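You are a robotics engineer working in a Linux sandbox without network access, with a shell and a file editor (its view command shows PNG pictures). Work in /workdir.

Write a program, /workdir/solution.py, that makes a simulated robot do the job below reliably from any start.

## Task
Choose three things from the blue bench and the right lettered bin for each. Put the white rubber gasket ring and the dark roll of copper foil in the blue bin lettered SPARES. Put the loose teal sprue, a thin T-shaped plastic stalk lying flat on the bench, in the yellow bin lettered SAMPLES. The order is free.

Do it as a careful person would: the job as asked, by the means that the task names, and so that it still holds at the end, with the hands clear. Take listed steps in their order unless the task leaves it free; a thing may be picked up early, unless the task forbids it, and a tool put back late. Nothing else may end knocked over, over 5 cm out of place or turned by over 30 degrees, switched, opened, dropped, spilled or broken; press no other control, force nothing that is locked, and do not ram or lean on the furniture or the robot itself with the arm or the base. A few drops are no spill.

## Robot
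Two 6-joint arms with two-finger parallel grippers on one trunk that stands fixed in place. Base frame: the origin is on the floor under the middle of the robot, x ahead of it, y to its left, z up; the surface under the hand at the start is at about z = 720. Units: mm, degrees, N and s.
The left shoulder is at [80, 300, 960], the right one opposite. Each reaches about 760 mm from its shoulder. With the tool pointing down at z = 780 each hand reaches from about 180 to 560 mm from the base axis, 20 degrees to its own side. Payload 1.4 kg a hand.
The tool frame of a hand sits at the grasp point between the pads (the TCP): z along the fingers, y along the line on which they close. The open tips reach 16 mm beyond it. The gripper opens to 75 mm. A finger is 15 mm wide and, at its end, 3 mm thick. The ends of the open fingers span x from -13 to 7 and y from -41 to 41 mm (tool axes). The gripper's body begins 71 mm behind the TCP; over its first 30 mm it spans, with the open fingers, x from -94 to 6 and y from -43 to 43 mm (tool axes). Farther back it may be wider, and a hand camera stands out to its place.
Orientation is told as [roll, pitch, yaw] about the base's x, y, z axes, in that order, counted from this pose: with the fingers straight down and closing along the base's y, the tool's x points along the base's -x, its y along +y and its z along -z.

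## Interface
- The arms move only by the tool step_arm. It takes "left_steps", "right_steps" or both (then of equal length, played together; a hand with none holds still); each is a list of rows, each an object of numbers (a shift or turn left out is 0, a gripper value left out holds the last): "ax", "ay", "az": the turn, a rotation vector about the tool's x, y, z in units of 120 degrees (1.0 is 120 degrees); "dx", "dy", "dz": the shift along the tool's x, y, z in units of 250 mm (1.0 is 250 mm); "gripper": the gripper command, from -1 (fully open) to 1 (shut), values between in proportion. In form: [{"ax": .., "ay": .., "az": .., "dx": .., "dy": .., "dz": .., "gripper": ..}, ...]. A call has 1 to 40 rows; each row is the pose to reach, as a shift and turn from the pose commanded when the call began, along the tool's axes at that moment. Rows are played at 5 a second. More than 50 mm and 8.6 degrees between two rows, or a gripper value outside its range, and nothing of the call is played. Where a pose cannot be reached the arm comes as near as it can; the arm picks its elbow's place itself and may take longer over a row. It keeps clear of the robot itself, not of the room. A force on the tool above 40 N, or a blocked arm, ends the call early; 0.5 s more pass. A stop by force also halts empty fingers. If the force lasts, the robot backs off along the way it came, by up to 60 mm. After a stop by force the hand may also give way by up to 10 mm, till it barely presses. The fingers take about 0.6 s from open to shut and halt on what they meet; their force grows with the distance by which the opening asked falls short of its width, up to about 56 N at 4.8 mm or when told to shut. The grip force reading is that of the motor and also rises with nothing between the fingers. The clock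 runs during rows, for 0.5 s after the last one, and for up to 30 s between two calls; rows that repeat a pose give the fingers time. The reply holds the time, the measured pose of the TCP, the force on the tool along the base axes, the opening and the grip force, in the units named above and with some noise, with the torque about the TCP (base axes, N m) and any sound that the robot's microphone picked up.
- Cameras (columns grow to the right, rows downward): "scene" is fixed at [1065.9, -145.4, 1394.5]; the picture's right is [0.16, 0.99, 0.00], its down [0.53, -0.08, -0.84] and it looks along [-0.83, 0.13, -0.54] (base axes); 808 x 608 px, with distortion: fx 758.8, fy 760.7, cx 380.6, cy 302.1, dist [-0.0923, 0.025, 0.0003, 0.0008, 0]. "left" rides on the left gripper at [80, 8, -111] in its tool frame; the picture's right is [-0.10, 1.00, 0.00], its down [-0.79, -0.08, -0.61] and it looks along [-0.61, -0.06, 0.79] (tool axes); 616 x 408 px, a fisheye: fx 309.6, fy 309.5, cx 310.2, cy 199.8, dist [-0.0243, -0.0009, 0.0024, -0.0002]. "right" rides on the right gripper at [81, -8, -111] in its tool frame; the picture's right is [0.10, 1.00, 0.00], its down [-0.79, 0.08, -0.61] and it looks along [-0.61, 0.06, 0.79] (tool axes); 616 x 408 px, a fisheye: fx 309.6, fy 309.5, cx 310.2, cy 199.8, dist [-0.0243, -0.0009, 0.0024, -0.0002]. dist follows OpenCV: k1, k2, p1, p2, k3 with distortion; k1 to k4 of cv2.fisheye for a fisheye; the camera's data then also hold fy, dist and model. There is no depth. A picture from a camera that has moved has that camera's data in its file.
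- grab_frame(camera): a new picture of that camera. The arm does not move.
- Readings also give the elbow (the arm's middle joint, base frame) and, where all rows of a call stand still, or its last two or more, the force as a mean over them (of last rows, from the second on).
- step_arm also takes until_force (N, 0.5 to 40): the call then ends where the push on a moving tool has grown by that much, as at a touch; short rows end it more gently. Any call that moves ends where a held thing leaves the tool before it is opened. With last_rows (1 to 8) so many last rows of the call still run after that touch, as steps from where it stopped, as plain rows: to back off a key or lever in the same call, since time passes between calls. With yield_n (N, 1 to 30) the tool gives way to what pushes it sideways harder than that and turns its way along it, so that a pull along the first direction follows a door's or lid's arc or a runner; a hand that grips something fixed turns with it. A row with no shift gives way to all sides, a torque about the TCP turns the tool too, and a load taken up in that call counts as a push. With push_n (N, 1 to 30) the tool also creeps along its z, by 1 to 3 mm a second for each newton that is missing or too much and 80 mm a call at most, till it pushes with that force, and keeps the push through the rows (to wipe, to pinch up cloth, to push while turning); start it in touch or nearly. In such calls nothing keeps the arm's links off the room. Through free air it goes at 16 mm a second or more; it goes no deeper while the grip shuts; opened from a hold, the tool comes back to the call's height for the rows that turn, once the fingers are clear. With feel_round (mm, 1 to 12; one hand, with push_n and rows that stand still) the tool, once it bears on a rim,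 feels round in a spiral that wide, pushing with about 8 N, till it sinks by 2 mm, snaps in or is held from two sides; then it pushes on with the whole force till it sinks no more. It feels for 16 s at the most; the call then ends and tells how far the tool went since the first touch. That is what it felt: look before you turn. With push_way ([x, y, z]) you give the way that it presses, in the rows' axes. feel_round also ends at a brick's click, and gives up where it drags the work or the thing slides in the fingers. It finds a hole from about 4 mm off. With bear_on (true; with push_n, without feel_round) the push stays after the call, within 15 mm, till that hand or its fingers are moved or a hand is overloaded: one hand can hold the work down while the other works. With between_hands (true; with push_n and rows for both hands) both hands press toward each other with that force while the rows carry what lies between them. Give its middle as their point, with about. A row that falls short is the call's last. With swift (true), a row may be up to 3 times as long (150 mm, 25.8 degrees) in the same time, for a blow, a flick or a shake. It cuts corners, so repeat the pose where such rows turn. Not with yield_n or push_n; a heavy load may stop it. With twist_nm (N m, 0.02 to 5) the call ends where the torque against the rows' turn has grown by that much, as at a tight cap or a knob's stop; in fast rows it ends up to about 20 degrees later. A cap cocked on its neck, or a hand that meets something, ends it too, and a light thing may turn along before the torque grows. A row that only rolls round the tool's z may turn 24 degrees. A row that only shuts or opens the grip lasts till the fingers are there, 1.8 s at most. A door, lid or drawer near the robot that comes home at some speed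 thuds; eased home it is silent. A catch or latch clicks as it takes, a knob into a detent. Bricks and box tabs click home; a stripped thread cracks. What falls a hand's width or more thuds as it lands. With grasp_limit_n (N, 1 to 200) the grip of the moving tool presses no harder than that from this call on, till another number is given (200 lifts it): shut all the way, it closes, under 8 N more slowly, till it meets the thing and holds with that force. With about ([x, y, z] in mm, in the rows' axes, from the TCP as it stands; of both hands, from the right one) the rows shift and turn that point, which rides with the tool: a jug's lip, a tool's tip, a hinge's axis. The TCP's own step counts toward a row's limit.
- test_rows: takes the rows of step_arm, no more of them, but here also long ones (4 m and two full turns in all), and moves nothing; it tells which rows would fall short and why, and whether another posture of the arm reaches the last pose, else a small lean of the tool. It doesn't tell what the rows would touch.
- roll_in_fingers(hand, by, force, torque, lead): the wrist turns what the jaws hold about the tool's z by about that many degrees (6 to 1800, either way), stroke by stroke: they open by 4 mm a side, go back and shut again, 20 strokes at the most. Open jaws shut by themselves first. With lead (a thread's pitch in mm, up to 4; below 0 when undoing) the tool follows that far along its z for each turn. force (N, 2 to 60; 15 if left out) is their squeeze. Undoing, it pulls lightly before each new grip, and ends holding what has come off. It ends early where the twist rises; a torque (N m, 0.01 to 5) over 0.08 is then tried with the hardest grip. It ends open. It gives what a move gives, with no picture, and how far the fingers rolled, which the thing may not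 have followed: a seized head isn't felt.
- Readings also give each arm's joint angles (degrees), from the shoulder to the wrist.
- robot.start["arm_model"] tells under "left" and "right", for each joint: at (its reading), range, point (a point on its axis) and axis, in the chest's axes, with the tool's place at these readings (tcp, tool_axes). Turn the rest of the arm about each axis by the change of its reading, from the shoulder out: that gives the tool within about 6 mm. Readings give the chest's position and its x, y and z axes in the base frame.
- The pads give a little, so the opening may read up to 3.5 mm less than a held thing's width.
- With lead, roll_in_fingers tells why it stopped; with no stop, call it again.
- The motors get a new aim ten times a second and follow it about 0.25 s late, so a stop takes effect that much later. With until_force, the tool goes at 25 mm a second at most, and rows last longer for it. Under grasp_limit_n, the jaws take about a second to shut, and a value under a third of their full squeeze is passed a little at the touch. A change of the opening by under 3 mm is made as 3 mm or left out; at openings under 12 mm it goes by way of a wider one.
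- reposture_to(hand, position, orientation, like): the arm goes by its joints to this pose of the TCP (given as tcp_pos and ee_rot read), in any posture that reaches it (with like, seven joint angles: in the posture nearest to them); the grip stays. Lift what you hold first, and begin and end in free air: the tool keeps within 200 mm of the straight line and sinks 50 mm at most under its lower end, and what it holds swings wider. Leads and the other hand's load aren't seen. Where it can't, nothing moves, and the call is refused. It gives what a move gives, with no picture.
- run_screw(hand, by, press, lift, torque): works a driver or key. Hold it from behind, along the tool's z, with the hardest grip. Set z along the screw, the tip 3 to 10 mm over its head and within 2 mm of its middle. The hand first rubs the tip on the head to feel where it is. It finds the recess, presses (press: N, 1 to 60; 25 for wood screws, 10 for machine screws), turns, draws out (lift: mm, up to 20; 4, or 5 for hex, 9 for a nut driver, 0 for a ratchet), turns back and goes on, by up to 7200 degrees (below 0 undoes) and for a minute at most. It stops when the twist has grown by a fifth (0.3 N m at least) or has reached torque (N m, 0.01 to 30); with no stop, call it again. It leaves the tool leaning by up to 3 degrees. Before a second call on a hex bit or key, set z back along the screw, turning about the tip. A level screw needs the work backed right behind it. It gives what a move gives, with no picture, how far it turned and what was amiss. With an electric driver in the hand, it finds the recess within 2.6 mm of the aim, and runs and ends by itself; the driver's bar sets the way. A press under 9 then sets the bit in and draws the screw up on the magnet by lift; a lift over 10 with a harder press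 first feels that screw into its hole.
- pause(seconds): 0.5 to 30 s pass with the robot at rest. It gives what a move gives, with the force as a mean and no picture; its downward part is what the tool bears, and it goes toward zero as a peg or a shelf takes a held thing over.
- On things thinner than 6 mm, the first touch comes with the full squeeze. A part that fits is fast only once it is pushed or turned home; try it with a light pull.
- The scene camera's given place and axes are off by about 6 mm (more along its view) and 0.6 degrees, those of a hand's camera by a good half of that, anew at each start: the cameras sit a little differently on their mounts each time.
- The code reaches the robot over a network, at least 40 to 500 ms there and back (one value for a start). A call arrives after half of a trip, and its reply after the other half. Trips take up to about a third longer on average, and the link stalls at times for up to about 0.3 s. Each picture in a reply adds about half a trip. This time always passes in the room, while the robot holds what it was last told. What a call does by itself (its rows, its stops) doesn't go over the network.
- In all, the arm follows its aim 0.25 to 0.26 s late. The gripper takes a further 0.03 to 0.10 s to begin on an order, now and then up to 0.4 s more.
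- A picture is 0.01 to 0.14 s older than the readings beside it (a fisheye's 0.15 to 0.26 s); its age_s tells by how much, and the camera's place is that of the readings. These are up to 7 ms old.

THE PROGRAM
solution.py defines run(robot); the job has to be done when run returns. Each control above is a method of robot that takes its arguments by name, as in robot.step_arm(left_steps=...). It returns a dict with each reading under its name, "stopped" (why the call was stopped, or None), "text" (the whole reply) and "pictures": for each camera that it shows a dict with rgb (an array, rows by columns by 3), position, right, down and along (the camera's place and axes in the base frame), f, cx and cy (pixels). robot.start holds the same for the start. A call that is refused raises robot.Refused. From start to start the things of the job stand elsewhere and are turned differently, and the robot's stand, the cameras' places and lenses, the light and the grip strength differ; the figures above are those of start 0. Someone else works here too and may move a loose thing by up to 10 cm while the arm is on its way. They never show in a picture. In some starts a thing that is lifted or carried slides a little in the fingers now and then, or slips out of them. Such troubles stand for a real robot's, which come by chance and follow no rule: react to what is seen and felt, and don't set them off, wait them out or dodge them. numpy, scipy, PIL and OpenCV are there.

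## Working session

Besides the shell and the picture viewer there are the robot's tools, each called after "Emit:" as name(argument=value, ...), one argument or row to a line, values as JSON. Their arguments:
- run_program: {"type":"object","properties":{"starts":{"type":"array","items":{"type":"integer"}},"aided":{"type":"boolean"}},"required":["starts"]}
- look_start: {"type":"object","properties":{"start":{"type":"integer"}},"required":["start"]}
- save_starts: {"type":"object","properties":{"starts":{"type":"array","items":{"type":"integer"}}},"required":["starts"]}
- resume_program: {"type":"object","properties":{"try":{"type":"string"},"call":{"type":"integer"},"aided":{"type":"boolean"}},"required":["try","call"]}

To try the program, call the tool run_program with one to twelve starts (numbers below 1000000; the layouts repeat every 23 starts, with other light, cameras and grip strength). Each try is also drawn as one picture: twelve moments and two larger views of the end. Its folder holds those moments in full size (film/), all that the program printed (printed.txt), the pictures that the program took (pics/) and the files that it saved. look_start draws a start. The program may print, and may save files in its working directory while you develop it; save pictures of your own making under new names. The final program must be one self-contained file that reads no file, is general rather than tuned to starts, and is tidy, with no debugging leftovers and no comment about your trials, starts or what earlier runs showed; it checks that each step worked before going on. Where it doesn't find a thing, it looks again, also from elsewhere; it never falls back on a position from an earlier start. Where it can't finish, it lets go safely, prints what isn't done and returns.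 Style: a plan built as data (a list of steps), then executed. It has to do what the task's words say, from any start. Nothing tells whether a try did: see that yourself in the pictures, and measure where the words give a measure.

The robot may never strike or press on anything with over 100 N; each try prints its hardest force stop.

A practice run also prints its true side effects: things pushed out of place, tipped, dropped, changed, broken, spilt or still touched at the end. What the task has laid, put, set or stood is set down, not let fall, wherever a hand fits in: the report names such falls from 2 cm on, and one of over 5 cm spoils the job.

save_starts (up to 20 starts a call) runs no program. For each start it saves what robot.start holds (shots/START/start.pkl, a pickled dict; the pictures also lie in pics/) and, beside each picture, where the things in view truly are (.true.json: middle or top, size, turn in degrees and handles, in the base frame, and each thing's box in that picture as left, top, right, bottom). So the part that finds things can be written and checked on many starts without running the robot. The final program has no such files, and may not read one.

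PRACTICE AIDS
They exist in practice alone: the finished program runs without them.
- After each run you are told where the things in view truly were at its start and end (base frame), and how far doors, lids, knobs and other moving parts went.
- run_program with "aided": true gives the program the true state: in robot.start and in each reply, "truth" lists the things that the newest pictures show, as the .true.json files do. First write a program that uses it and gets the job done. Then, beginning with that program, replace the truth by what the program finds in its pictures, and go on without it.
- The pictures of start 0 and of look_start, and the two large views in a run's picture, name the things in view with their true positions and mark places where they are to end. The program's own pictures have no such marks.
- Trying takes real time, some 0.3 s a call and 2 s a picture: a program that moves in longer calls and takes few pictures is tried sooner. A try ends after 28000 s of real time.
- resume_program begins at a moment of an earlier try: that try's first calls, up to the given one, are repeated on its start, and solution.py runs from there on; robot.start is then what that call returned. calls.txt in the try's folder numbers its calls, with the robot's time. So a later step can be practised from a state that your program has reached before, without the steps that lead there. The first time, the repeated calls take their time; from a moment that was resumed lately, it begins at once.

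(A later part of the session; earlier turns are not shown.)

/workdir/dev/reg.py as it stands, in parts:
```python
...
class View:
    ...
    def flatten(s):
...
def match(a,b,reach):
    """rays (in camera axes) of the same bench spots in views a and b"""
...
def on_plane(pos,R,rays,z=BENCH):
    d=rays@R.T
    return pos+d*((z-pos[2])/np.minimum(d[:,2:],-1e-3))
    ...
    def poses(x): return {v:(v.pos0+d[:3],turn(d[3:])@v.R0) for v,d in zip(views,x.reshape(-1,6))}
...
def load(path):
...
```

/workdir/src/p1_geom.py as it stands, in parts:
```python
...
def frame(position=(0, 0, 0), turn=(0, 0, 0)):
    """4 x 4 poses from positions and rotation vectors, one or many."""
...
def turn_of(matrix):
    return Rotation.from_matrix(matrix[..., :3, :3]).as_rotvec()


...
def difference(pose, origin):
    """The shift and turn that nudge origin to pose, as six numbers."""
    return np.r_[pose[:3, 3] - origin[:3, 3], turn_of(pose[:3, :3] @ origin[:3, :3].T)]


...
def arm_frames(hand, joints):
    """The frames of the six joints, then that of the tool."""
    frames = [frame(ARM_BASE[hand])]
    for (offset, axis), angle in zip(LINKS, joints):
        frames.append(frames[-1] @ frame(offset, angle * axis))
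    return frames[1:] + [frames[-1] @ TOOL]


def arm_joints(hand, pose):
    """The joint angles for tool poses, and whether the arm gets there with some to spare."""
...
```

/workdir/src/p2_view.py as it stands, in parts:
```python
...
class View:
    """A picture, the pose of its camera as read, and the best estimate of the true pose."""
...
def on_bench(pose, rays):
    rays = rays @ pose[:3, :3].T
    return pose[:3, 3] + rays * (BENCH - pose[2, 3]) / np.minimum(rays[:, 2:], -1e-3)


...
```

```bash
cd /workdir && cat src/p3_things.py
```

```text
# ---------------------------------------------------------------- the things

Grip = namedtuple("Grip", "pose cost")  # the tool's pose in the thing's frame


class Thing:
    """Something on the bench. Its frame has its origin under its middle, at spot = (x, y, yaw)."""

    symmetry = None     # the turn after which it looks the same; None if round
    colour = edge = None  # the maps that show its surface and the step at its outline
    step = 0.3          # a clear step in the edge map
    levels = ()         # heights at which it fills its outline
    hull = None         # points whose convex hull holds it
    plain = 0.5         # the score from which it counts as seen

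    def __init__(self, name):
        self.name, self.spot, self.floor = name, None, BENCH

    @property
    def height(self):
        return self.hull[:, 2].max()

    def frame(self, spots=None):
        spots = self.spot if spots is None else spots
        return frame(spots * [1, 1, 0] + self.floor * Z, spots[..., 2:] * Z)

    def local(self, points):
        """The x and y of points in this thing's frame."""
        x, y = points[..., 0] - float(self.spot[0]), points[..., 1] - float(self.spot[1])
        cos, sin = float(np.cos(self.spot[2])), float(np.sin(self.spot[2]))
        return x * cos + y * sin, y * cos - x * sin

    def outline(self, u, v):
        """Signed distance to its outline as seen from above."""
        raise NotImplementedError

    def probes(self, eye, blur):
        """Points on it, and twice as many just off it, for a camera at eye in its frame."""
        raise NotImplementedError

    def side_distance(self, points):
        return self.outline(*self.local(points))

    def distance(self, points):
        aside, above = self.side_distance(points), points[..., 2] - float(self.floor + self.height)
        return np.hypot(np.maximum(aside, 0), np.maximum(above, 0)) + np.minimum(np.maximum(aside, above), 0)

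    def hides(self, points, eye):
        """Whether it stands between the points and the eye."""
        rise = np.clip((self.floor + self.height - points[..., 2:]) / (eye[2] - points[..., 2:]), 0, 1)
        inside = np.array([self.outline(*self.local(points + (eye - points) * (rise * share))) < 0
                           for share in np.linspace(0, 1, 7)])
        return inside.any(0) & ~inside.all(0)


class Bin(Thing):
    symmetry, step, levels = np.pi, 0.6, (10, 65, 115)
    hull = np.r_[corners((-111, -70, 0), (111, 70, 0))[::2], corners((-117, -74.5, 125), (117, 74.5, 125))[::2]]

    def __init__(self, name, colour):
        super().__init__(name)
        self.colour = self.edge = colour

    def outline(self, u, v):
        return box_distance(u, v, 117.5, 75)

    def side_distance(self, points):
        u, v = self.local(points)
        return np.maximum(self.outline(u, v), -box_distance(u, v, 104, 68))

    def holds(self, points):
        return self.outline(*self.local(points)) < -3

    def probes(self, eye, blur):
        points, outwards = [], []
        for i, j in itertools.combinations(range(8), 2):
            across = unit(np.cross(self.hull[i] - eye, self.hull[j] - eye))
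            sides = (self.hull - eye) @ across
            if i ^ j in (1, 2, 4) and (sides.max() < 0.01 or sides.min() > -0.01):
                count = int(np.linalg.norm(self.hull[i] - self.hull[j]) / 14)
                points += list(np.linspace(self.hull[i], self.hull[j], count + 2)[1:-1])
                outwards += [-np.sign(sides.sum()) * across] * count
        points, outwards = np.array(points), np.array(outwards) * (1.5 + blur)
        return points - outwards, points + outwards, points + outwards


def flat_grips(contacts):
    """Grips with the fingertips on the floor, at contacts given as (x, y, heading of the hand, cost)."""
    grips = []
    for (x, y, heading, cost), lean, tilt in itertools.product(contacts, (-10, 0, 10, 20, 30), (-12, 0, 12)):
        pose = frame((x, y, 0), heading * Z) @ frame(turn=np.radians(tilt) * X) @ frame(turn=np.radians(-lean) * Y)
        pose = pose @ DOWN @ frame((2, 0, -13))
        pose[2, 3] -= transform(pose, corners((-8, -4, 16), (4, 4, 16)))[:, 2].min()
        grips.append(Grip(pose, cost + abs(lean) * 0.3 + abs(tilt) * 0.6))
    return grips


class Ring(Thing):
    colour, edge, levels, hull = "white", "log pale", (4,), np.r_[circle(33, 0, 16), circle(33, 7, 16)]
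    gap, held_gaps = 26.0, (1.0, 12.0)
    grips = flat_grips([(0, 29, 0, 0), (0, -29, 0, 0)])

    def outline(self, u, v):
        return np.abs(np.hypot(u, v) - 29) - 3.5

    def side_distance(self, points):
        return np.hypot(*self.local(points)) - 33

    def probes(self, eye, blur):
        return circle(29, 4), circle(24.5 - blur, 4), circle(33.5 + blur, 4)


class Sprue(Thing):
    symmetry, colour, edge, step, levels = 2 * np.pi, "teal", "log pale", 0.25, (3.5,)
    hull = np.array([(x, y, z) for z in (0, 7) for x, y in
                     [(-65, 0), (-40, 0), (-15, 0), (10, 0), (35, 0), (62, -17), (65, 0), (62, 17)]], float)
    gap, held_gaps = 26.0, (1.0, 12.0)
    grips = flat_grips([(x, 0, heading, cost) for x, cost in ((14, 0), (32, 3), (-4, 4)) for heading in (0, np.pi)])

    def outline(self, u, v):
        return np.minimum(box_distance(u, v, 64.5, 3.5), box_distance(u - 60, v, 2.5, 16.5))

    def probes(self, eye, blur):
        along = np.linspace(-60, 52, 20)
        points = np.r_[np.c_[along, np.zeros(20)], [(60, y) for y in (-14, -11.5, -9, 9, 11.5, 14)]]
        aside = np.r_[np.outer(4.2 + along / 70 + blur, (0, 1)), [(3 + blur, 0)] * 6]
        return tuple(np.c_[points + side * aside, np.full(26, 3.5)] for side in (0, -1, 1))


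class Roll(Thing):
    colour, edge, levels, hull = "copper", "copper", (83,), np.r_[circle(30, 0, 16), circle(30, 84, 16)]
    step, gap, held_gaps = 0.6, FULL_GAP, (50.0, 66.0)
    grips = [Grip(frame((0, 0, height), np.radians(-lean) * Y) @ DOWN @ frame((3, 0, 0)), lean * 0.15 + cost)
             for lean in (0, 8, 16, 24, 30, 36) for height, cost in ((62, 0), (70, 3))]

    def outline(self, u, v):
        return np.hypot(u, v) - 30

    def probes(self, eye, blur):
        return circle(28.5 - blur, 83), circle(31.5 + blur, 83), circle(31.5 + blur, 83)


Sighting = namedtuple("Sighting", "score seen spot floor")


def visible(view, points, blockers):
    clear = view.sample(view.free, view.project(points)) > 0
    for blocker in blockers:
        clear &= ~blocker.hides(points, view.pose[:3, 3])
    return clear


def rate(thing, views, spots, blockers, blur=0.0):
    """How well the thing's outline shows at each of some nearby spots, and how much of it is in view."""
    frames, middle = thing.frame(spots), thing.frame(spots.mean(0))
    total, seen, best_share = np.zeros(len(spots)), 0.0, 0.0
    for view in views:
        size = np.linalg.norm(middle[:3, 3] - view.pose[:3, 3]) / view.focal[0]
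        probes = np.array(thing.probes(np.linalg.solve(middle, view.pose[:, 3])[:3], blur + size))
        clear = visible(view, transform(middle, probes), blockers).all(0)
        if clear.any():
            pixels = view.project(transform(frames[:, None], probes[:, clear]))
            shade = view.sample(view.maps[thing.edge], pixels)
            contrast = np.maximum(shade[:, 0] - shade[:, 1:].max(1), 0)
            values = np.tanh(contrast / thing.step) * view.sample(view.maps[thing.colour], pixels[:, 0])
            weight = 1 / (0.6 + size)
            total += weight * values.sum(1) / len(clear)
            seen += weight * clear.mean()
            best_share = max(best_share, clear.mean())
    return total / max(seen, 1e-6), best_share


def refine(thing, views, spot, blockers):
    """The best fit of the thing near a spot."""
    steps = range(-2, 3)
    offsets = np.array(list(itertools.product(steps, steps, steps if thing.symmetry else [0]))) * [1, 1, 1 / 70]
    for size in (3, 1.6, 0.8, 0.5):
        spots = spot + size * offsets
        scores = rate(thing, views, spots, blockers, blur=max(size - 1, 0))[0]
        spot = np.average(spots, axis=0, weights=np.exp((scores - scores.max()) / 0.012))
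    scores, seen = rate(thing, views, spot[None], blockers)
    return Sighting(scores[0], seen, spot, thing.floor)


def likely_spots(thing, views, grid, blockers, allowed):
    """Spots on the grid at which the thing's colour fills its outline and stops there."""
    found = seen = 0
    for view in views:
        points = np.array([grid.at(thing.floor + level) for level in thing.levels])
        clear = np.float32(visible(view, points, blockers))
        colour = view.sample(view.maps[thing.colour], view.project(points))
        found = found + np.where(clear > 0, colour, 1).min(0) * clear.mean(0)
        seen = seen + clear.mean(0)
    evidence = found / (seen + 0.2)
    reach = int((np.linalg.norm(thing.hull[:, :2], axis=1).max() + 20) / grid.step)
    x, y = np.meshgrid(*[np.arange(-reach, reach + 1) * grid.step] * 2)
    yaws = np.arange(0, thing.symmetry, np.radians(6)) if thing.symmetry else [0.0]
    best, best_yaw = np.zeros_like(evidence), np.zeros_like(evidence)
    for yaw in yaws:
        distance = thing.outline(x * np.cos(yaw) + y * np.sin(yaw), y * np.cos(yaw) - x * np.sin(yaw))
        inside, around = distance < 0, (distance > 3) & (distance < 14)
        scores = cv2.filter2D(evidence, -1, np.float32(inside / inside.sum() - around / around.sum()))
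        best_yaw[scores > best], best = yaw, np.maximum(best, scores)
    best *= allowed
    peaks = np.argwhere((best > 0.1) & (best == cv2.dilate(best, np.ones((9, 9), np.uint8))))
    peaks = sorted(peaks, key=lambda peak: -best[tuple(peak)])[:6]
    spots = [np.r_[grid.point(column, row), best_yaw[row, column]] for row, column in peaks]
    return spots + [spot + np.pi * Z for spot in spots[:2] if thing.symmetry == 2 * np.pi]


def search(thing, views, blockers, bins):
    """The best sighting of a thing on the bench or in one of the bins, or None."""
    grid, floor_before, sightings = Grid(3.0), thing.floor, []
    points = grid.at(BENCH)
    in_reach = np.min([np.linalg.norm(points[..., :2] - base[:2], axis=-1) for base in ARM_BASE.values()], 0) < 700
    for spot in likely_spots(thing, views, grid, blockers, in_reach):
        thing.floor = BIN_FLOOR if any(container.holds(spot) for container in bins) else BENCH
        sightings.append(refine(thing, views, spot, blockers))
    thing.floor = floor_before
    return max(sightings, key=lambda s: s.score * min(1, s.seen + 0.35), default=None), sightings
```

```bash
cd /workdir && cat dev/reg.py dev/t12.py dev/t6.py dev/base.py dev/collect1.py
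```

```text
import cv2, numpy as np, itertools
from scipy.optimize import least_squares
from scipy.spatial.transform import Rotation
cv2.ipp.setUseIPP(False)
BENCH=720.
DOWN=np.diag([-1.,1,-1])
def turn(v): return Rotation.from_rotvec(v).as_matrix()
def read_pose(r,h): return np.array(r[h+'_tcp_pos'],float),Rotation.from_euler('xyz',r[h+'_ee_rot'],degrees=True).as_matrix()@DOWN
def corners(lo,hi): return np.array(list(itertools.product(*zip(lo,hi))),float)
def hand_parts(w):
    parts=[corners((-94,-43,-101),(6,43,-64))]
    for s in (-1,1):
        a=s*w/2
        parts.append(np.r_[corners((-11,a,16),(5,a+3*s,16)),corners((-50,a,-50),(7,a+23*s,-50))])
        parts.append(corners((-94,a-s*min(w/2+10,45),-66),(7,a+23*s,-50)))
    return parts
class Grid:
    def __init__(s,lo,hi,step):
        s.lo=np.array(lo,float);s.step=step
        s.xy=np.stack(np.meshgrid(np.arange(lo[0],hi[0],step),np.arange(lo[1],hi[1],step)),-1).astype(np.float32)
    def at(s,z): return np.dstack([s.xy,np.full(s.xy.shape[:2],z,np.float32)])
    def point(s,col,row): return s.lo+s.step*np.array([col,row])
MAP=Grid((-120,-780),(820,900),1.5)
class View:
    def __init__(s,name,p,reading):
        s.name=name;s.rgb=p['rgb']
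        u,_,vt=np.linalg.svd(np.array([p['right'],p['down'],p['along']],float).T)
        s.pos0,s.R0=np.array(p['position'],float),u@vt
        s.pos,s.R=s.pos0,s.R0
        s.f=np.array([p['f'],p['fy']]);s.c=np.array([p['cx'],p['cy']]);s.k=np.array(p['dist'],float);s.fish=p['model']=='fisheye'
        H,W=s.rgb.shape[:2]
        s.free=np.zeros((H,W),np.uint8);s.free[3:-3,3:-3]=1
        if s.fish:
            s.tcp,s.tool=read_pose(reading,name);s.width=reading[name+'_gripper_width']
            v,u=np.mgrid[:H,:W]
            s.free[np.hypot(u-s.c[0],v-s.c[1])>1.0*s.f[0]]=0
            for part in hand_parts(s.width): s.free[s.outline(part@s.tool.T+s.tcp,9)>0]=0
        f=s.rgb.astype(np.float32)
        s.paint=(f[...,2]-f[...,0])/(f[...,2]+f[...,0]+20)
        s.pattern=np.dstack([s.paint,0.35*np.log(f[...,2]+20)])
    def outline(s,P,grow=0):
        t=np.linspace(0,1,7)[:,None,None,None]
        uv=s.project((P[:,None]*t+P[None]*(1-t)).reshape(-1,3))
        m=np.zeros(s.free.shape,np.uint8)
        hull=cv2.convexHull(np.clip(uv,-3000,3000).astype(np.int32))
        cv2.fillConvexPoly(m,hull,1)
        if grow: cv2.polylines(m,[hull],True,1,2*grow)
        return m
    def project(s,P):
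        P=np.asarray(P);Q=(P-s.pos.astype(P.dtype))@s.R.astype(P.dtype)
        x,y,z=Q[...,0],Q[...,1],Q[...,2];k=s.k.tolist()
        if s.fish:
            r=np.hypot(x,y)+1e-6;t=np.arctan2(r,z);t2=t*t
            m=t*(1+t2*(k[0]+t2*(k[1]+t2*(k[2]+t2*k[3]))))/r
            x,y=x*m,y*m
        else:
            z=np.maximum(z,1);x=x/z;y=y/z;r2=np.minimum(x*x+y*y,1.5)
            m=1+r2*(k[0]+r2*(k[1]+r2*k[4]))
            x,y=x*m+2*k[2]*x*y+k[3]*(r2+2*x*x),y*m+k[2]*(r2+2*y*y)+2*k[3]*x*y
        return np.stack([x*float(s.f[0])+float(s.c[0]),y*float(s.f[1])+float(s.c[1])],-1)
    def sample(s,img,uv):
        uv=uv.astype(np.float32)
        return cv2.remap(img,uv,None,cv2.INTER_LINEAR)
    def blur(s,P):
        d=np.asarray(P)-s.pos
        return (d*d).sum(-1)/np.abs(d[...,2])/s.f[0]
    def flatten(s):
        P=MAP.at(BENCH);uv=s.project(P)
        s.flat=s.sample(s.pattern,uv)
        s.flat-=cv2.GaussianBlur(s.flat,(0,0),12)*np.float32([0,1])
        ok=(s.sample(getattr(s,'bare',s.free),uv)>0)&(s.blur(P)<4.5)
        s.flat_ok=cv2.erode(ok.astype(np.uint8),np.ones((2*HALF+1,)*2,np.uint8),borderValue=0)>0
        paint=s.flat[...,0]
        s.spots=[]
        strength=cv2.cornerMinEigenVal(cv2.GaussianBlur(np.ascontiguousarray(paint),(0,0),1.5),2*HALF-5)
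        blue=cv2.blur((paint>0.3).astype(np.float32),(2*HALF+1,)*2)
        good=s.flat_ok&(blue>0.08)&(strength>1e-5)
        n=14
        H,W=good.shape;H-=H%n;W-=W%n
        g=(strength*good)[:H,:W].reshape(H//n,n,W//n,n).transpose(0,2,1,3).reshape(H//n,W//n,-1)
        for i,j in zip(*np.nonzero(g.max(-1))):
            k=g[i,j].argmax();s.spots.append((i*n+k//n,j*n+k%n))
HALF=13
def match(a,b,reach):
    """rays (in camera axes) of the same bench spots in views a and b"""
    out=[];m=int(reach/MAP.step);H,W=a.flat_ok.shape
    for r,c in a.spots:
        r0,r1,c0,c1=max(r-m,HALF),min(r+m,H-HALF-1),max(c-m,HALF),min(c+m,W-HALF-1)
        ok=b.flat_ok[r0:r1+1,c0:c1+1]
        if ok.mean()<0.15: continue
        S=cv2.matchTemplate(b.flat[r0-HALF:r1+HALF+1,c0-HALF:c1+HALF+1],a.flat[r-HALF:r+HALF+1,c-HALF:c+HALF+1],cv2.TM_CCOEFF_NORMED)
        i,j=np.unravel_index(np.argmax(S*ok),S.shape)
        if not(0<i<S.shape[0]-1 and 0<j<S.shape[1]-1) or S[i,j]<0.72 or not ok[i,j]: continue
        n=S[i-1:i+2,j-1:j+2]
        if n.max()>n[1,1]: continue
        g=np.array([n[1,2]-n[1,0],n[2,1]-n[0,1]])/2
        xy=(n[2,2]+n[0,0]-n[0,2]-n[2,0])/4
        Hs=-np.array([[n[1,2]+n[1,0]-2*n[1,1],xy],[xy,n[2,1]+n[0,1]-2*n[1,1]]])
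        if np.linalg.eigvalsh(Hs)[0]<0.004: continue
        d=np.linalg.solve(Hs,g)
        out.append(np.r_[MAP.point(c,r),BENCH,MAP.point(c0+j+d[0],r0+i+d[1]),BENCH])
    out=np.array(out).reshape(-1,6)
    A,B=out[:,:3],out[:,3:]
    return (A-a.pos)@a.R,(B-b.pos)@b.R,0.4+0.3*np.hypot(a.blur(A),b.blur(B))
def on_plane(pos,R,rays,z=BENCH):
    d=rays@R.T
    return pos+d*((z-pos[2])/np.minimum(d[:,2:],-1e-3))
def unit(v): return v/np.linalg.norm(v,axis=-1,keepdims=True)
def adjust(views,links):
    """moves the views so that linked rays meet on the bench"""
    def poses(x): return {v:(v.pos0+d[:3],turn(d[3:])@v.R0) for v,d in zip(views,x.reshape(-1,6))}
    def misses(x):
        P=poses(x);get=lambda v:P.get(v,(v.pos,v.R))
        return np.concatenate([(on_plane(*get(a),ra)-on_plane(*get(b),rb))[:,:2]/s[:,None] for a,b,ra,rb,s in links]+[np.zeros((0,2))])
    sig=np.concatenate([[4,4,4,.05,.05,.05] if v.fish else [3,3,3,.005,.005,.005] for v in views])
    x=np.concatenate([np.r_[v.pos-v.pos0,Rotation.from_matrix(v.R@v.R0.T).as_rotvec()] for v in views])
    for scale in (6,3,2,1.3,1,1):
        e=misses(x);w=0.5/(1+(e*e).sum(1,keepdims=True)/scale**2)
        res=lambda x:np.r_[(misses(x)*w).ravel(),x/sig]
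        r=res(x);J=np.array([(res(x+d*1e-3)-r)*1e3 for d in np.diag(sig)]).T
        x=x-sig*np.linalg.solve(J.T@J,J.T@r)
    for v,(p,R) in poses(x).items(): v.pos,v.R=p,R
    e=np.linalg.norm(misses(x),axis=1)
    cov=np.linalg.inv(J.T@J)
    return e,np.sqrt(np.diag(cov))*sig
def register(v,keys):
    v.flatten()
    links=[(v,k,*match(v,k,50)) for k in keys]
    rays=unit(np.concatenate([l[2] for l in links]));P=np.concatenate([on_plane(l[1].pos,l[1].R,l[3]) for l in links])
    if len(P)<6: return None
    want=unit(P-v.pos);tol=0.008+4/np.linalg.norm(P-v.pos,axis=1)
    rng=np.random.default_rng(0);best=np.zeros(len(P),bool)
    for _ in range(400):
        i=rng.choice(len(P),2,replace=False)
        u,_,vt=np.linalg.svd(want[i].T@rays[i]+0.0005*v.R);R=u@vt
        if np.trace(R@v.R0.T)<1+2*np.cos(0.2): continue
        ok=np.linalg.norm(rays@R.T-want,axis=1)<tol
        if ok.sum()>best.sum(): best,bR=ok,R
    if best.sum()<6: return None
    v.R=bR;adjust([v],links)
    v.flatten()
    links=[(v,k,*match(v,k,9)) for k in keys]
    e,sd=adjust([v],links)
    return len(P),best.sum(),len(e),(e<1.5).sum(),np.round(np.median(e),2),np.round(sd[:3],1),np.round(np.degrees(sd[3:]),2)
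def bundle(views):
    for v in views: v.flatten()
    links=[(a,b,*match(a,b,9)) for a,b in itertools.combinations(views[::-1],2)]
    e,sd=adjust(views,links)
    for v in views: v.flatten()
    return len(e),(e<1.5).sum(),np.median(e)
def load(path):
    import pickle
    L=pickle.load(open(path,'rb'));T={}
    V=[]
    for w,r,rd in L:
        for t in r.get('truth',[]): T[t['name']]=t
        if w=='grab':
            for n,p in r['pictures'].items(): V.append(View(n,p,rd))
    return V,T
def delta(v):
    dR=v.R@v.R0.T
    tcp=v.pos+dR@(v.tcp-v.pos0)-v.tcp if v.fish else 0*v.pos
    return f"{v.name:5s} cam {np.round(v.pos-v.pos0,1)} tcp {np.round(tcp,1)} rot {np.round(np.degrees(Rotation.from_matrix(dR).as_rotvec()),1)}"
if __name__=='__main__':
    import sys,time,pickle
    sys.path.insert(0,'dev')
    for s in sys.argv[1:]:
        V,T=load(f'runs/004_start{s}/log.pkl');t0=time.time()
        keys=[V[2]];V[2].flatten()
        for k in (3,4,0,1,5):
            r=register(V[k],keys);print(' ',delta(V[k]),r)
            if r: keys.append(V[k])
        print(bundle(keys),time.time()-t0)
        for v in keys: print(' ',delta(v))
        for v in V[7:]:
            r=register(v,keys);print(' ',delta(v),r)
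import sys,time,pickle,glob
for f in sorted(glob.glob('src/p[0-3]*.py')): exec(compile(open(f).read(),f,'exec'))
cv2.setNumThreads(0);np.set_printoptions(precision=1,suppress=True,linewidth=200)
for s in map(int,sys.argv[1:]):
    L=pickle.load(open(f'runs/004_start{s}/log.pkl','rb'));T={};V=[];t0=time.time()
    for w,r,rd in L:
        for t in r.get('truth',[]): T[t['name']]=t
        if w=='grab':
            for n,p in r['pictures'].items(): V.append(View(n,p,rd))
    for h in HANDS:
        sh=mount_shift([v for v in V[:6] if v.camera==h]);print(s,h,sh,end=' ')
        for v in V:
            if v.camera==h: v.pose=v.read=nudged(v.read,v.tool[:3,:3]@sh)
    V[2].flatten([]);keys=[V[2]]
    for k in (3,4,0,1,5):
        register(V[k],keys,keys,[])
        if V[k].matched: keys.append(V[k])
        else: print('unmatched',k)
    n=adjust(keys,[match(a,b,9) for a,b in itertools.combinations(keys[::-1],2)],[])
    print(n,round(time.time()-t0,1))
    things=[Bin('sample bin','yellow'),Bin('spares bin','blue'),Roll(ROLL),Ring(RING),Sprue('plastic sprue')];found=[]
    def err(t,sp):
        tr=T[t.name];e=sp-np.r_[tr['centre'][:2],np.radians(tr.get('yaw',0)+90)];e[2]=np.degrees((e[2]+t.symmetry/2)%t.symmetry-t.symmetry/2) if t.symmetry else 0;return e
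    for t in things:
        t0=time.time();b,al=search(t,keys,found[:3],[])
        t.spot=b.spot;found.append(t)
        oth=[a.score*min(1,a.seen+.35) for a in al if np.linalg.norm(a.spot[:2]-b.spot[:2])>20]
        print(f'  {t.name[:8]} {err(t,b.spot)} {b.score:.2f}/{b.seen:.1f} 2nd {max(oth+[0]):.2f} {time.time()-t0:.1f}s',end='')
    print()
    for v in keys: v.flatten(things)
    known=list(keys)
    for v,k in zip(V[7:],(3,1,2,4,0)):
        m,_=expected_errors([(v.camera,v.tool,v.read)],known)
        register(v,keys,known,things);t=things[k]
        if v.matched: known.append(v)
        b=refine(t,[v],t.spot,[o for o in things[:3] if o is not t])
        d=(difference(v.pose,v.read)-m)*[1,1,1,57,57,57]
        print(f'   {t.name[:8]}{"" if v.matched else " UNM"} {(b.spot-t.spot)*[1,1,57]} {b.score:.2f}/{b.seen:.1f} p{np.linalg.norm(d[:3]):.1f},{np.linalg.norm(d[3:]):.1f}',end='')
    print(flush=True)
import sys,time,pickle; sys.path.insert(0,'dev')
from reg import *
from base import ik,BASE
def loadp(s):
    V,T=load(f'runs/004_start{s}/log.pkl')
    for v,(p,R,ok) in zip(V,pickle.load(open(f'runs/004_start{s}/poses.pkl','rb'))): v.pos,v.R=p,R
    return V,T
def axes(h,p,R):
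    q=np.radians(ik(h,p,R));u=np.array([np.cos(q[0]),np.sin(q[0]),0]);n=np.array([-u[1],u[0],0]);Z=np.array([0,0,1.])
    B=np.r_[BASE[h],960];S=B+20*u;E=S+264*(np.sin(q[1])*u+np.cos(q[1])*Z)
    W=p-166.3*R[:,2]-44*R[:,0];a=np.cross(n,R[:,2]);a/=np.linalg.norm(a);d=np.cross(a,n)
    J=W-74*d
    return [(B,Z),(S,n),(E,n),(J,n),(W,a),(W,R[:,2])]
if __name__=='__main__':
  np.set_printoptions(precision=1,suppress=True,linewidth=200)
  for s in range(100,112):
    V,T=loadp(s)
    for h in BASE:
        vs=[v for v in V if v.name==h]
        A=[];y=[]
        for v in vs:
            J=np.array([np.r_[np.cross(ax,v.pos0-pt)*np.pi/180,ax] for pt,ax in axes(h,v.tcp,v.tool)]).T
            M=np.zeros((6,6));M[:3,:3]=v.tool;M[3:,3:]=v.tool
            Wd=np.zeros((6,3));Wd[0,0]=Wd[1,1]=1;Wd[:3,2]=np.cross([0,0,1],v.pos0-[400,0,0])*np.pi/180;Wd[5,2]=1
            A.append(np.c_[J,M,Wd]);y.append(np.r_[v.pos-v.pos0,np.degrees(Rotation.from_matrix(v.R@v.R0.T).as_rotvec())])
        w=np.tile([1,1,1,5,5,5],len(vs));A=np.concatenate(A);y=np.concatenate(y)
        pr=np.diag(1/np.array([1,1,1,3,3,3,2,2,2,.3,.3,.3,4,4,.4]))
        x=np.linalg.lstsq(np.r_[A*w[:,None],pr],np.r_[y*w,np.zeros(15)],rcond=None)[0]
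        r=(y-A@x).reshape(-1,6)
        print(s,h[0],len(vs),'q',x[:6],'mount',x[6:9],'world',x[12:],'rms',np.sqrt((r**2).mean(0)),'max',np.abs(r).max(0))
import numpy as np, pickle
from scipy.spatial.transform import Rotation as Rot
DOWN=np.diag([-1.,1,-1])
BASE={'left':np.array([60.,300]),'right':np.array([60.,-300])}
def rot(rpy): return Rot.from_euler('xyz',rpy,degrees=True).as_matrix()@DOWN
def rv(v): return Rot.from_rotvec(v,degrees=True).as_matrix()
def ik(h,p,R):
    x,z=R[:,0],R[:,2]
    W=p-166.3*z-44*x
    d=W[:2]-BASE[h];az=np.arctan2(d[1],d[0]);u=np.array([np.cos(az),np.sin(az),0]);n=np.array([-u[1],u[0],0])
    ph=np.arctan2(-z@u,-z[2])
    r=np.hypot(*d)-20+74*np.sin(ph);hh=W[2]+74*np.cos(ph)-960
    D=np.hypot(r,hh);a,b=264,252.24
    if D>a+b: return None
    q2=90-np.degrees(np.arctan2(hh,r)+np.arccos((a*a+D*D-b*b)/(2*a*D)))
    q4=193.76-np.degrees(np.arccos((a*a+b*b-D*D)/(2*a*b)))
    q5=np.degrees(ph)-q2-q4+180
    A=np.cos(ph)*u-np.sin(ph)*np.array([0,0,1])
    q7=np.degrees(np.arctan2(-R[:,1]@A,-x@A))
    return np.array([np.degrees(az),q2,q4,q5,np.degrees(np.arcsin(z@n)),q7,D])
def ok(h,p,R):
    q=ik(h,p,R)
    return q is not None and q[6]<508 and abs(q[3])<84 and abs(q[5])<112
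def tool(h,p,yaw,lean=0):
    d=p[:2]-BASE[h];az=np.arctan2(d[1],d[0]);n=np.array([-np.sin(az),np.cos(az),0])
    return rv(-lean*n)@rot([0,0,yaw])
class Bot:
    def __init__(s,robot):
        s.robot=robot;s.r=robot.start;s.log=[('start',robot.start,None)]
    def pose(s,h): return np.array(s.r[h+'_tcp_pos']),rot(s.r[h+'_ee_rot'])
    def rows(s,h,p,R,n,g):
        p0,R0=s.pose(h)
        d=R0.T@(p-p0); w=Rot.from_matrix(R0.T@R).as_rotvec(degrees=True)
        rows=[]
        for k in list(range(1,n+1))+[n]:
            row=dict(zip(['dx','dy','dz','ax','ay','az'],map(float,np.r_[d*k/n/250,w*k/n/120])))
            if g is not None: row['gripper']=g
            rows.append(row)
        return rows
    def move(s,t,g=None,step=30,**opt):
        n=1
        for h,(p,R) in t.items():
            p0,R0=s.pose(h)
            n=max(n,int(np.ceil(np.linalg.norm(p-p0)/step)),int(np.ceil(np.degrees(Rot.from_matrix(R0.T@R).magnitude())/7)))
        s.r=s.robot.step_arm(**{h+'_steps':s.rows(h,p,R,n,g) for h,(p,R) in t.items()},**opt)
        s.log.append(('move',s.r,t))
        for h,(pt,Rt) in t.items():
            p,R=s.pose(h)
            print(h,s.r['time_s'],s.r['stopped'],np.round(pt),'err',np.round(p-pt,1),np.round(Rot.from_matrix(R@Rt.T).as_rotvec(degrees=True),1),'F',s.r[h+'_ft_force'],'w',s.r[h+'_gripper_width'],s.r[h+'_grip_force'])
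        return s.r
    def grab(s,c):
        r=s.robot.grab_frame(camera=c); s.log.append(('grab',r,s.r)); return r
    def save(s): pickle.dump(s.log,open('log.pkl','wb'))
if __name__=='__main__':
    for lean in (0,10,20,30,-10):
        print('lean',lean)
        for z in (735,790,850,900,950,1000,1050):
            rs=[r for r in range(100,760,5) if ok('left',np.array([60+r,300,z]),tool('left',np.array([60+r,300,z]),0,lean))]
            print('  ',z,(rs[0],rs[-1],len(rs)*5-(rs[-1]-rs[0])-5) if rs else None)
    L=pickle.load(open('runs/003_start4/log.pkl','rb'))
    for w,c,r in L[-9:]:
        if w=='move':
            for h in BASE: print(r[h+'_joint angles'],np.round(ik(h,np.array(r[h+'_tcp_pos']),rot(r[h+'_ee_rot'])),1))
import sys; sys.path.insert(0,'/workdir/dev')
from base import *
import json
def run(robot):
    sys.stdout=open("out.txt","w",buffering=1)
    b=Bot(robot)
    T={t['name']:t for t in robot.start['truth']}
    def polar(h,r,az,z,yaw=0):
        sg=1 if h=='left' else -1
        a=np.radians(az*sg);p=np.r_[BASE[h]+r*np.array([np.cos(a),np.sin(a)]),z]
        return p,rot([0,0,(az+yaw)*sg])
    b.move({h:(np.r_[b.pose(h)[0][:2],max(990,b.pose(h)[0][2])],b.pose(h)[1]) for h in BASE})
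    b.move({h:polar(h,240,10,1020) for h in BASE},1); b.robot.pause(seconds=0.5)
    for c in ('left','right','scene'):
        for t in b.grab(c)['truth']: T[t['name']]=t
    b.move({h:polar(h,240,-35,1020,20) for h in BASE})
    for c in ('left','right'): 
        for t in b.grab(c)['truth']: T[t['name']]=t
    b.move({h:polar(h,240,55,1020,0) for h in BASE})
    for c in ('left','scene'): 
        for t in b.grab(c)['truth']: T[t['name']]=t
    rng=np.random.default_rng(int(T['spares bin']['centre'][0]))
    for n,g in [('gasket ring',0.2),('spares bin',0.8),('roll of copper foil',-1),('plastic sprue',0.2),('sample bin',0.8)]:
        c=np.array(T[n]['centre']);h='left' if n in('gasket ring','spares bin','roll of copper foil') or c[1]>0 else 'right'
        if h=='right' and b.pose('left')[0][1]<250: b.move({'left':polar('left',240,20,1010)})
        d=c[:2]-BASE[h];az=np.degrees(np.arctan2(d[1],d[0]))
        yaw=az+rng.uniform(-60,60) if n=='gasket ring' else az if 'roll' in n else az+(T[n]['yaw']+90-az+90)%180-90
        for back in range(0,200,10):
            p=np.r_[c[:2]-d/np.linalg.norm(d)*back,905]-(np.r_[np.cos(np.radians(yaw)),np.sin(np.radians(yaw)),0]*(0 if 'bin' in n else 15))
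            R=tool(h,p,yaw,0)
            if ok(h,p,R): break
        b.move({h:polar(h,np.clip(np.linalg.norm(b.pose(h)[0][:2]-BASE[h]),240,350),np.degrees(np.arctan2(*(b.pose(h)[0][:2]-BASE[h])[::-1]))*(1 if h=='left' else -1),950)})
        b.move({h:(p,R)},g); b.move({h:(p,R)}); b.grab(h)
    b.save()
```

```bash
cd /workdir && cat > dev/lib.py <<'E'
import sys,time,pickle,glob
sys.path.insert(0,'/workdir/dev')
for f in sorted(glob.glob('/workdir/src/p[0-9]*.py')): exec(compile(open(f).read(),f,'exec'))
cv2.setNumThreads(0);np.set_printoptions(precision=1,suppress=True,linewidth=200)
def loadset(s):
    L=pickle.load(open(f'/workdir/runs/004_start{s}/log.pkl','rb'));T={};V=[]
    for w,r,rd in L:
        for t in r.get('truth',[]): T[t['name']]=t
        if w=='grab':
            for n,p in r['pictures'].items(): V.append(View(n,p,rd));V[-1].reading=rd
    return V,T
def sheet(ims,out,cols,scale=1):
    ims=[cv2.resize(i,None,fx=scale,fy=scale,interpolation=cv2.INTER_AREA if scale<1 else cv2.INTER_CUBIC) for i in ims]
    h=max(i.shape[0] for i in ims);w=max(i.shape[1] for i in ims)
    S=np.zeros((h*((len(ims)+cols-1)//cols),w*cols,3),np.uint8)
    for k,i in enumerate(ims): S[k//cols*h:k//cols*h+i.shape[0],k%cols*w:k%cols*w+i.shape[1]]=i
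    cv2.imwrite(out,S[...,::-1])
def masked(v):
    im=v.rgb.copy();c,_=cv2.findContours(v.free,cv2.RETR_LIST,cv2.CHAIN_APPROX_NONE);cv2.drawContours(im,c,-1,(255,0,255),1);return im
E
cat > dev/t13.py <<'E'
exec(open('/workdir/dev/lib.py').read())
V,T=loadset(109)
for v in V[:2]+V[7:9]:
    q,ok=arm_joints(v.camera,v.tool);print(np.degrees(q),ok,v.reading[v.camera+'_joint angles'],difference(arm_frames(v.camera,q)[-1],v.tool))
sheet([masked(v) for v in V[:2]+V[3:6]+[V[7]]],'view/a.png',3,0.85)
E
timeout 200 python3 dev/t13.py
```

```text
[ 9.7  3.2  1.7 -5.8  0.2  0. ] False [-9.7, 3.2, 0.0, 91.6, 84.3, 90.2, 0.0] [-0. -0.  0.  0. -0.  0.]
[-9.5  3.2  1.2 -5.3 -0.1 -0.3] False [-9.5, 3.2, 0.0, 91.3, 84.7, 90.1, 0.4] [ 0.  0.  0. -0. -0.  0.]
[ 10.6  25.4   0.3 -25.8  -0.2  -1.6] True [-10.6, 25.4, 0.0, 90.3, 64.2, 89.8, -1.6] [-0.  0. -0.  0. -0. -0.]
[ -8.2  50.8 -41.1  -9.9   0.2  42.5] True [8.2, 50.8, 0.0, 48.9, 80.1, 90.2, 42.6] [-0.  0.  0.  0.  0. -0.]
```

View /workdir/view/a.png

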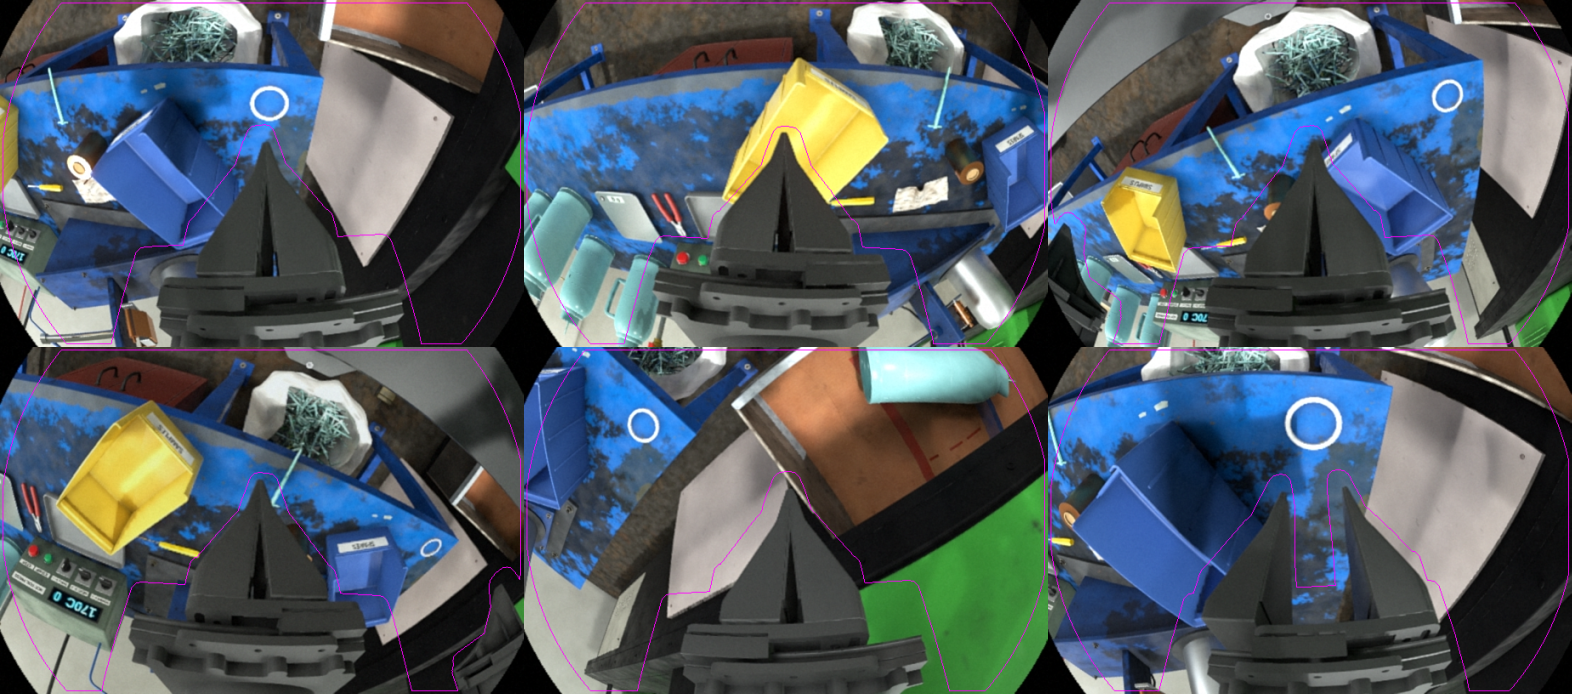

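```bash
cd /workdir && cat > dev/t14.py <<'E'
exec(open('/workdir/dev/lib.py').read())
import reg
for s in (109,100):
    V,T=loadset(s);P=pickle.load(open(f'runs/004_start{s}/poses.pkl','rb'))
    W,_=reg.load(f'runs/004_start{s}/log.pkl')
    for v,w,(p,R,ok) in zip(V,W,P):
        v.pose=frame(p,turn_of(R));w.pos,w.R=p,R;v.flatten([]);w.flatten()
    for a,b in ((3,2),(4,2),(0,2),(0,3),(1,4),(7,0),(7,2)):
        l=match(V[a],V[b],9);e=np.linalg.norm((on_bench(V[a].pose,l.first_rays)-on_bench(V[b].pose,l.second_rays)),axis=1)/l.spread
        A,B,sp=reg.match(W[a],W[b],9);e2=np.linalg.norm(reg.on_plane(W[a].pos,W[a].R,A)-reg.on_plane(W[b].pos,W[b].R,B),axis=1)/sp
        print(s,a,b,len(V[a].spots),len(e),(e<1.5).sum(),'|',len(W[a].spots),len(e2),(e2<1.5).sum())
E
timeout 200 python3 dev/t14.py
```

```text
109 3 2 565 170 105 | 585 153 102
109 4 2 555 95 45 | 567 82 47
109 0 2 435 107 46 | 445 96 47
109 0 3 435 187 173 | 445 188 177
109 1 4 714 202 172 | 657 210 181
109 7 0 268 129 114 | 277 140 120
109 7 2 268 71 30 | 277 67 36
100 3 2 520 111 63 | 524 104 62
100 4 2 566 136 118 | 572 140 119
100 0 2 441 136 79 | 478 140 85
100 0 3 441 129 98 | 478 126 105
100 1 4 641 210 186 | 584 197 177
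100 7 0 270 103 84 | 319 108 85
100 7 2 270 74 40 | 319 73 38
```

```bash
cd /workdir && sed -i 's/register(V\[k\],keys,keys,\[\])/register(V[k],keys,[],[])/' dev/t12.py && (timeout 550 python3 dev/t12.py 100 101 102 103 104 105 > o1 & timeout 550 python3 dev/t12.py 106 107 108 109 110 111 > o2; wait; cat o1 o2)
```

```text
100 left [-1.1 -0.5 -0.9] 100 right [3.2 3.9 2.1] 946 9.0
  sample b [ 9.4 -0.7  0.5] 0.81/1.0 2nd 0.44 1.1s  spares b [ 8.3 -0.6  0.4] 0.70/1.0 2nd 0.04 2.9s  roll of  [-638.1  687.7    0. ] 0.50/0.8 2nd 0.42 1.2s  gasket r [ 7.5 -1.4  0. ] 0.97/1.0 2nd 0.16 1.6s  plastic  [10.1 -1.9  0.2] 0.93/1.0 2nd 0.12 2.6s
   gasket r [0.4 0.2 0. ] 1.00/1.0 p1.1,0.3   spares b [ 2.8 -1.3 -0.3] 0.86/0.5 p1.3,0.3   roll of  [0. 0. 0.] 0.00/0.0 p0.9,0.0   plastic  [ 0.4  2.  -0.4] 0.98/1.0 p2.7,0.3   sample b [ 3.4  0.3 -0.5] 0.93/0.5 p1.1,0.4
101 left [-1.2 -1.9 -1.1] 101 right [-0.1 -1.4 -0. ] 1809 8.7
  sample b [ 6.8 -1.4 -0. ] 0.75/1.0 2nd 0.00 0.9s  spares b [ 8.8 -0.3  0.1] 0.59/1.0 2nd 0.34 3.3s  roll of  [ 6.2 -0.9  0. ] 0.60/1.0 2nd 0.60 1.2s  gasket r [10.1  1.3  0. ] 0.96/1.0 2nd 0.07 1.6s  plastic  [10.5 -1.9 -0.4] 0.97/1.0 2nd 0.07 2.5s
   gasket r [ 0.2 -0.5  0. ] 1.00/1.0 p1.9,0.4   spares b [ 0.6 -4.2  0.2] 0.81/0.5 p1.7,0.3   roll of  [3.3 2.1 0. ] 0.93/1.0 p2.2,0.4   plastic  [0.5 0.6 0.6] 0.99/1.0 p1.5,0.4   sample b [-1.9  1.4 -0.6] 0.89/0.5 p2.3,0.3
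102 left [-1.4 -0.1 -1.1] 102 right [ 0.   3.2 -0.2] 611 6.1
  sample b [ 4.2 -8.5  0.2] 0.68/1.0 2nd 0.39 1.0s  spares b [16.9 -4.2 -0.2] 0.38/1.0 2nd 0.15 2.7s  roll of  [ 2.4 -3.6  0. ] 0.54/1.0 2nd 0.41 1.2s  gasket r [ 2.9 -4.2  0. ] 0.89/1.0 2nd 0.06 1.5s  plastic  [ 5.3 -9.5 -0.1] 0.82/1.0 2nd 0.12 2.4s
   gasket r [ 0.  -0.2  0. ] 1.00/1.0 p0.2,0.2   spares b [ 0.1 -0.   0.3] 0.88/0.5 p1.9,0.4   roll of  [-0.3 -0.8  0. ] 0.93/1.0 p0.8,0.2   plastic  [-0.4  2.8  0.1] 1.00/1.0 p1.7,0.6   sample b [-0.9  1.9 -0.5] 0.93/0.5 p1.4,0.2
103 left [-0.4  1.7 -0.2] 103 right [-1.1  3.3 -1.1] 1222 6.8
  sample b [11.1  9.9  1.2] 0.73/1.0 2nd 0.29 0.9s  spares b [0.6 8.  0.7] 0.72/1.0 2nd 0.43 2.9s  roll of  [-656.   686.2    0. ] 0.49/0.8 2nd 0.48 1.6s  gasket r [-2.9  5.8  0. ] 0.93/1.0 2nd 0.15 1.9s  plastic  [6.  5.9 0.7] 0.92/1.0 2nd 0.08 3.1s
   gasket r [-0.9 -1.   0. ] 1.00/1.0 p1.3,0.5   spares b [-3.4 -1.7  0. ] 0.90/0.5 p3.5,0.7   roll of  [0. 0. 0.] 0.00/0.0 p2.9,0.6   plastic  [0.3 1.5 0. ] 0.95/1.0 p2.1,0.8   sample b [-0.7 -2.2 -0.9] 0.88/0.5 p2.7,0.5
104 left [0.5 3.2 0.6] 104 right [ 1.7 -0.2  1.3] 665 6.5
  sample b [-0.1 -7.4 -0.3] 0.64/1.0 2nd 0.38 1.4s  spares b [-1.6 -1.5 -0.4] 0.60/1.0 2nd 0.18 2.5s  roll of  [-649.1  750.1    0. ] 0.36/1.0 2nd 0.32 1.2s  gasket r [-1.7 -0.6  0. ] 0.98/1.0 2nd 0.00 1.6s  plastic  [-0.3 -1.4 -0.2] 0.90/1.0 2nd 0.08 2.7s
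   gasket r [-0.1  0.3  0. ] 1.00/1.0 p0.4,0.2   spares b [ 0.5 -0.  -0.2] 0.90/0.5 p0.5,0.1   roll of  [ 0. -0.  0.] 0.00/0.0 p1.1,0.2   plastic  [0.1 0.8 0. ] 0.98/0.9 p3.9,0.3   sample b [-0.1 -1.6 -0.6] 0.87/0.5 p0.9,0.3
105 left [ 2.3 -1.2  1.7] 105 right [ 1.2 -1.9  1.1] 1347 8.1
  sample b [5.2 1.1 0.4] 0.78/1.0 2nd 0.30 1.3s  spares b [ 4.9  2.  -0.6] 0.57/1.0 2nd 0.29 3.0s  roll of  [6.4 1.3 0. ] 0.41/1.0 2nd 0.23 1.4s  gasket r [5.9 1.7 0. ] 0.97/1.0 2nd 0.15 1.6s  plastic  [ 7.1 -0.   0.2] 0.95/1.0 2nd 0.02 2.8s
   gasket r [-0.  -0.6  0. ] 0.99/1.0 p1.2,0.3   spares b [ 3.4 -2.7  0.1] 0.80/0.5 p0.7,0.0   roll of  [-6.6  3.1  0. ] 0.44/1.0 p1.7,0.4   plastic  [ 0.5  1.7 -0.1] 0.97/1.0 p1.6,0.3   sample b [ 2.9  0.4 -0.6] 0.93/0.5 p0.7,0.3
106 left [ 0.3 -0.3  0.2] 106 right [ 2.1 -3.7  1.9] 1119 9.0
  sample b [ 0.   2.4 -0.2] 0.51/1.0 2nd 0.00 1.0s  spares b [ 2.1 -4.4 -0.3] 0.54/0.9 2nd 0.26 3.9s  roll of  [6.9 0.7 0. ] 0.36/1.0 2nd 0.34 1.2s  gasket r [ 5.1 -3.   0. ] 0.92/1.0 2nd 0.19 1.6s  plastic  [ 3.9 -0.8 -0.4] 0.90/1.0 2nd 0.24 2.5s
   gasket r [ 0.7 -0.6  0. ] 1.00/1.0 p1.7,0.4   spares b [-0.5 -0.8 -0.5] 0.54/0.7 p1.6,0.5   roll of  [-7.5 -1.   0. ] 0.08/1.0 p0.5,0.1   plastic  [ 0.7  1.1 -0. ] 0.98/1.0 p2.8,0.4   sample b [-0.2 -1.5 -0.6] 0.93/0.5 p1.1,0.2
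107 left [2.5 3.1 2.1] 107 right [-3.1  5.2 -2.8] 793 8.2
  sample b [-2.7 -1.7  0. ] 0.79/1.0 2nd 0.36 1.1s  spares b [15.4 -2.8  0.5] 0.42/1.0 2nd 0.13 2.8s  roll of  [-2.8  0.6  0. ] 0.61/1.0 2nd 0.40 1.2s  gasket r [-3.9  0.7  0. ] 0.92/1.0 2nd 0.08 1.6s  plastic  [-0.7 -2.5 -0.6] 0.93/1.0 2nd 0.01 2.7s
   gasket r [-1.   1.3  0. ] 0.92/0.8 p0.4,0.1   spares b [-0.5  0.1 -0.4] 0.90/0.5 p1.0,0.1   roll of  [-1.6  1.   0. ] 0.79/1.0 p1.6,0.3   plastic  [0.2 1.1 0.5] 0.99/1.0 p1.6,0.5   sample b [-0.9  0.5 -0.3] 0.90/0.5 p2.6,0.8
108 left [0.3 0.  0.2] 108 right [1.9 2.6 1.3] 998 6.4
  sample b [0.9 5.  0.9] 0.76/1.0 2nd 0.43 1.2s  spares b [-4.2  4.2  0.7] 0.64/1.0 2nd 0.34 2.8s  roll of  [-645.1  759.6    0. ] 0.53/0.8 2nd 0.37 1.2s  gasket r [-6.   2.5  0. ] 0.90/1.0 2nd 0.17 1.6s  plastic  [-0.6  2.   0.5] 0.92/1.0 2nd 0.07 2.4s
   gasket r [ 0.2 -0.1  0. ] 1.00/1.0 p0.5,0.1   spares b [ 1.4 -0.1 -0.6] 0.92/0.5 p1.9,0.4   roll of  [ 0. -0.  0.] 0.00/0.0 p2.0,0.6   plastic  [0.5 3.  0.1] 0.71/1.0 p1.4,0.3   sample b [ 3.7 -0.7 -0.6] 0.93/0.5 p0.6,0.3
109 left [ 3.3 -2.1  2.4] 109 right [-1.2  1.9 -1.1] unmatched 3
unmatched 0
unmatched 5
27 5.2
  sample b [ -2.7 -13.7  -0.4] 0.54/1.0 2nd 0.30 0.8s  spares b [-16.5 -14.6   1.9] 0.30/1.0 2nd 0.20 1.8s  roll of  [-13.7 -27.1   0. ] 0.46/1.0 2nd 0.31 0.9s  gasket r [-12.2 -11.5   0. ] 0.58/1.0 2nd 0.15 1.2s  plastic  [ -6.1 -15.8  -0.8] 0.94/1.0 2nd 0.06 2.1s
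   gasket r UNM [6.1 9.4 0. ] 1.00/1.0 p0.0,0.0   spares b UNM [ 1.6  2.9 -1.4] 0.78/0.5 p0.0,0.0   roll of  UNM [0.2 5.9 0. ] 0.04/1.0 p0.0,0.0   plastic  [ 0.3 -0.4  0.7] 1.00/1.0 p2.2,0.9   sample b [-2.9  6.2  0.6] 0.64/0.5 p0.7,0.2
110 left [-0.2 -1.1 -0.2] 110 right [-0.5  0.4 -0.4] unmatched 3
unmatched 1
433 4.6
  sample b [-6.4 -8.1  0.6] 0.77/1.0 2nd 0.48 0.8s  spares b [-3.5 -2.5 -0.2] 0.57/1.0 2nd 0.29 2.1s  roll of  [-5.5 -2.3  0. ] 0.69/1.0 2nd 0.30 0.9s  gasket r [-5.4  1.1  0. ] 0.96/1.0 2nd 0.05 1.1s  plastic  [-4.5 -4.4 -0.6] 0.93/1.0 2nd 0.34 2.1s
   gasket r [-1.   0.5  0. ] 0.99/1.0 p1.2,0.6   spares b [1.2 4.2 0.2] 0.93/0.5 p1.1,0.3   roll of  [-0.4 -0.6  0. ] 0.93/1.0 p0.5,0.2   plastic  [-0.4  0.5  0.4] 0.85/1.0 p0.4,0.3   sample b [-3.1  2.7 -1.4] 0.89/0.7 p1.1,0.5
111 left [1.2 2.2 1.1] 111 right [2.1 1.2 1.5] 1359 7.1
  sample b [-5.6  1.1  0.6] 0.62/1.0 2nd 0.00 0.9s  spares b [-14.2   2.1  -0. ] 0.54/1.0 2nd 0.34 3.1s  roll of  [-12.8   1.9   0. ] 0.48/1.0 2nd 0.27 1.3s  gasket r [-13.9   3.4   0. ] 0.91/1.0 2nd 0.16 1.8s  plastic  [-7.9 -0.2  0.4] 0.96/1.0 2nd 0.07 2.9s
   gasket r [-0.4 -1.   0. ] 1.00/1.0 p0.9,0.2   spares b [1.8 0.4 0.5] 0.90/0.5 p1.0,0.2   roll of  [2.2 1.5 0. ] 0.93/1.0 p3.0,0.7   plastic  [0.1 2.2 0.4] 0.86/1.0 p1.0,0.3   sample b [0.4 2.2 0.3] 0.93/0.5 p1.5,0.4
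```

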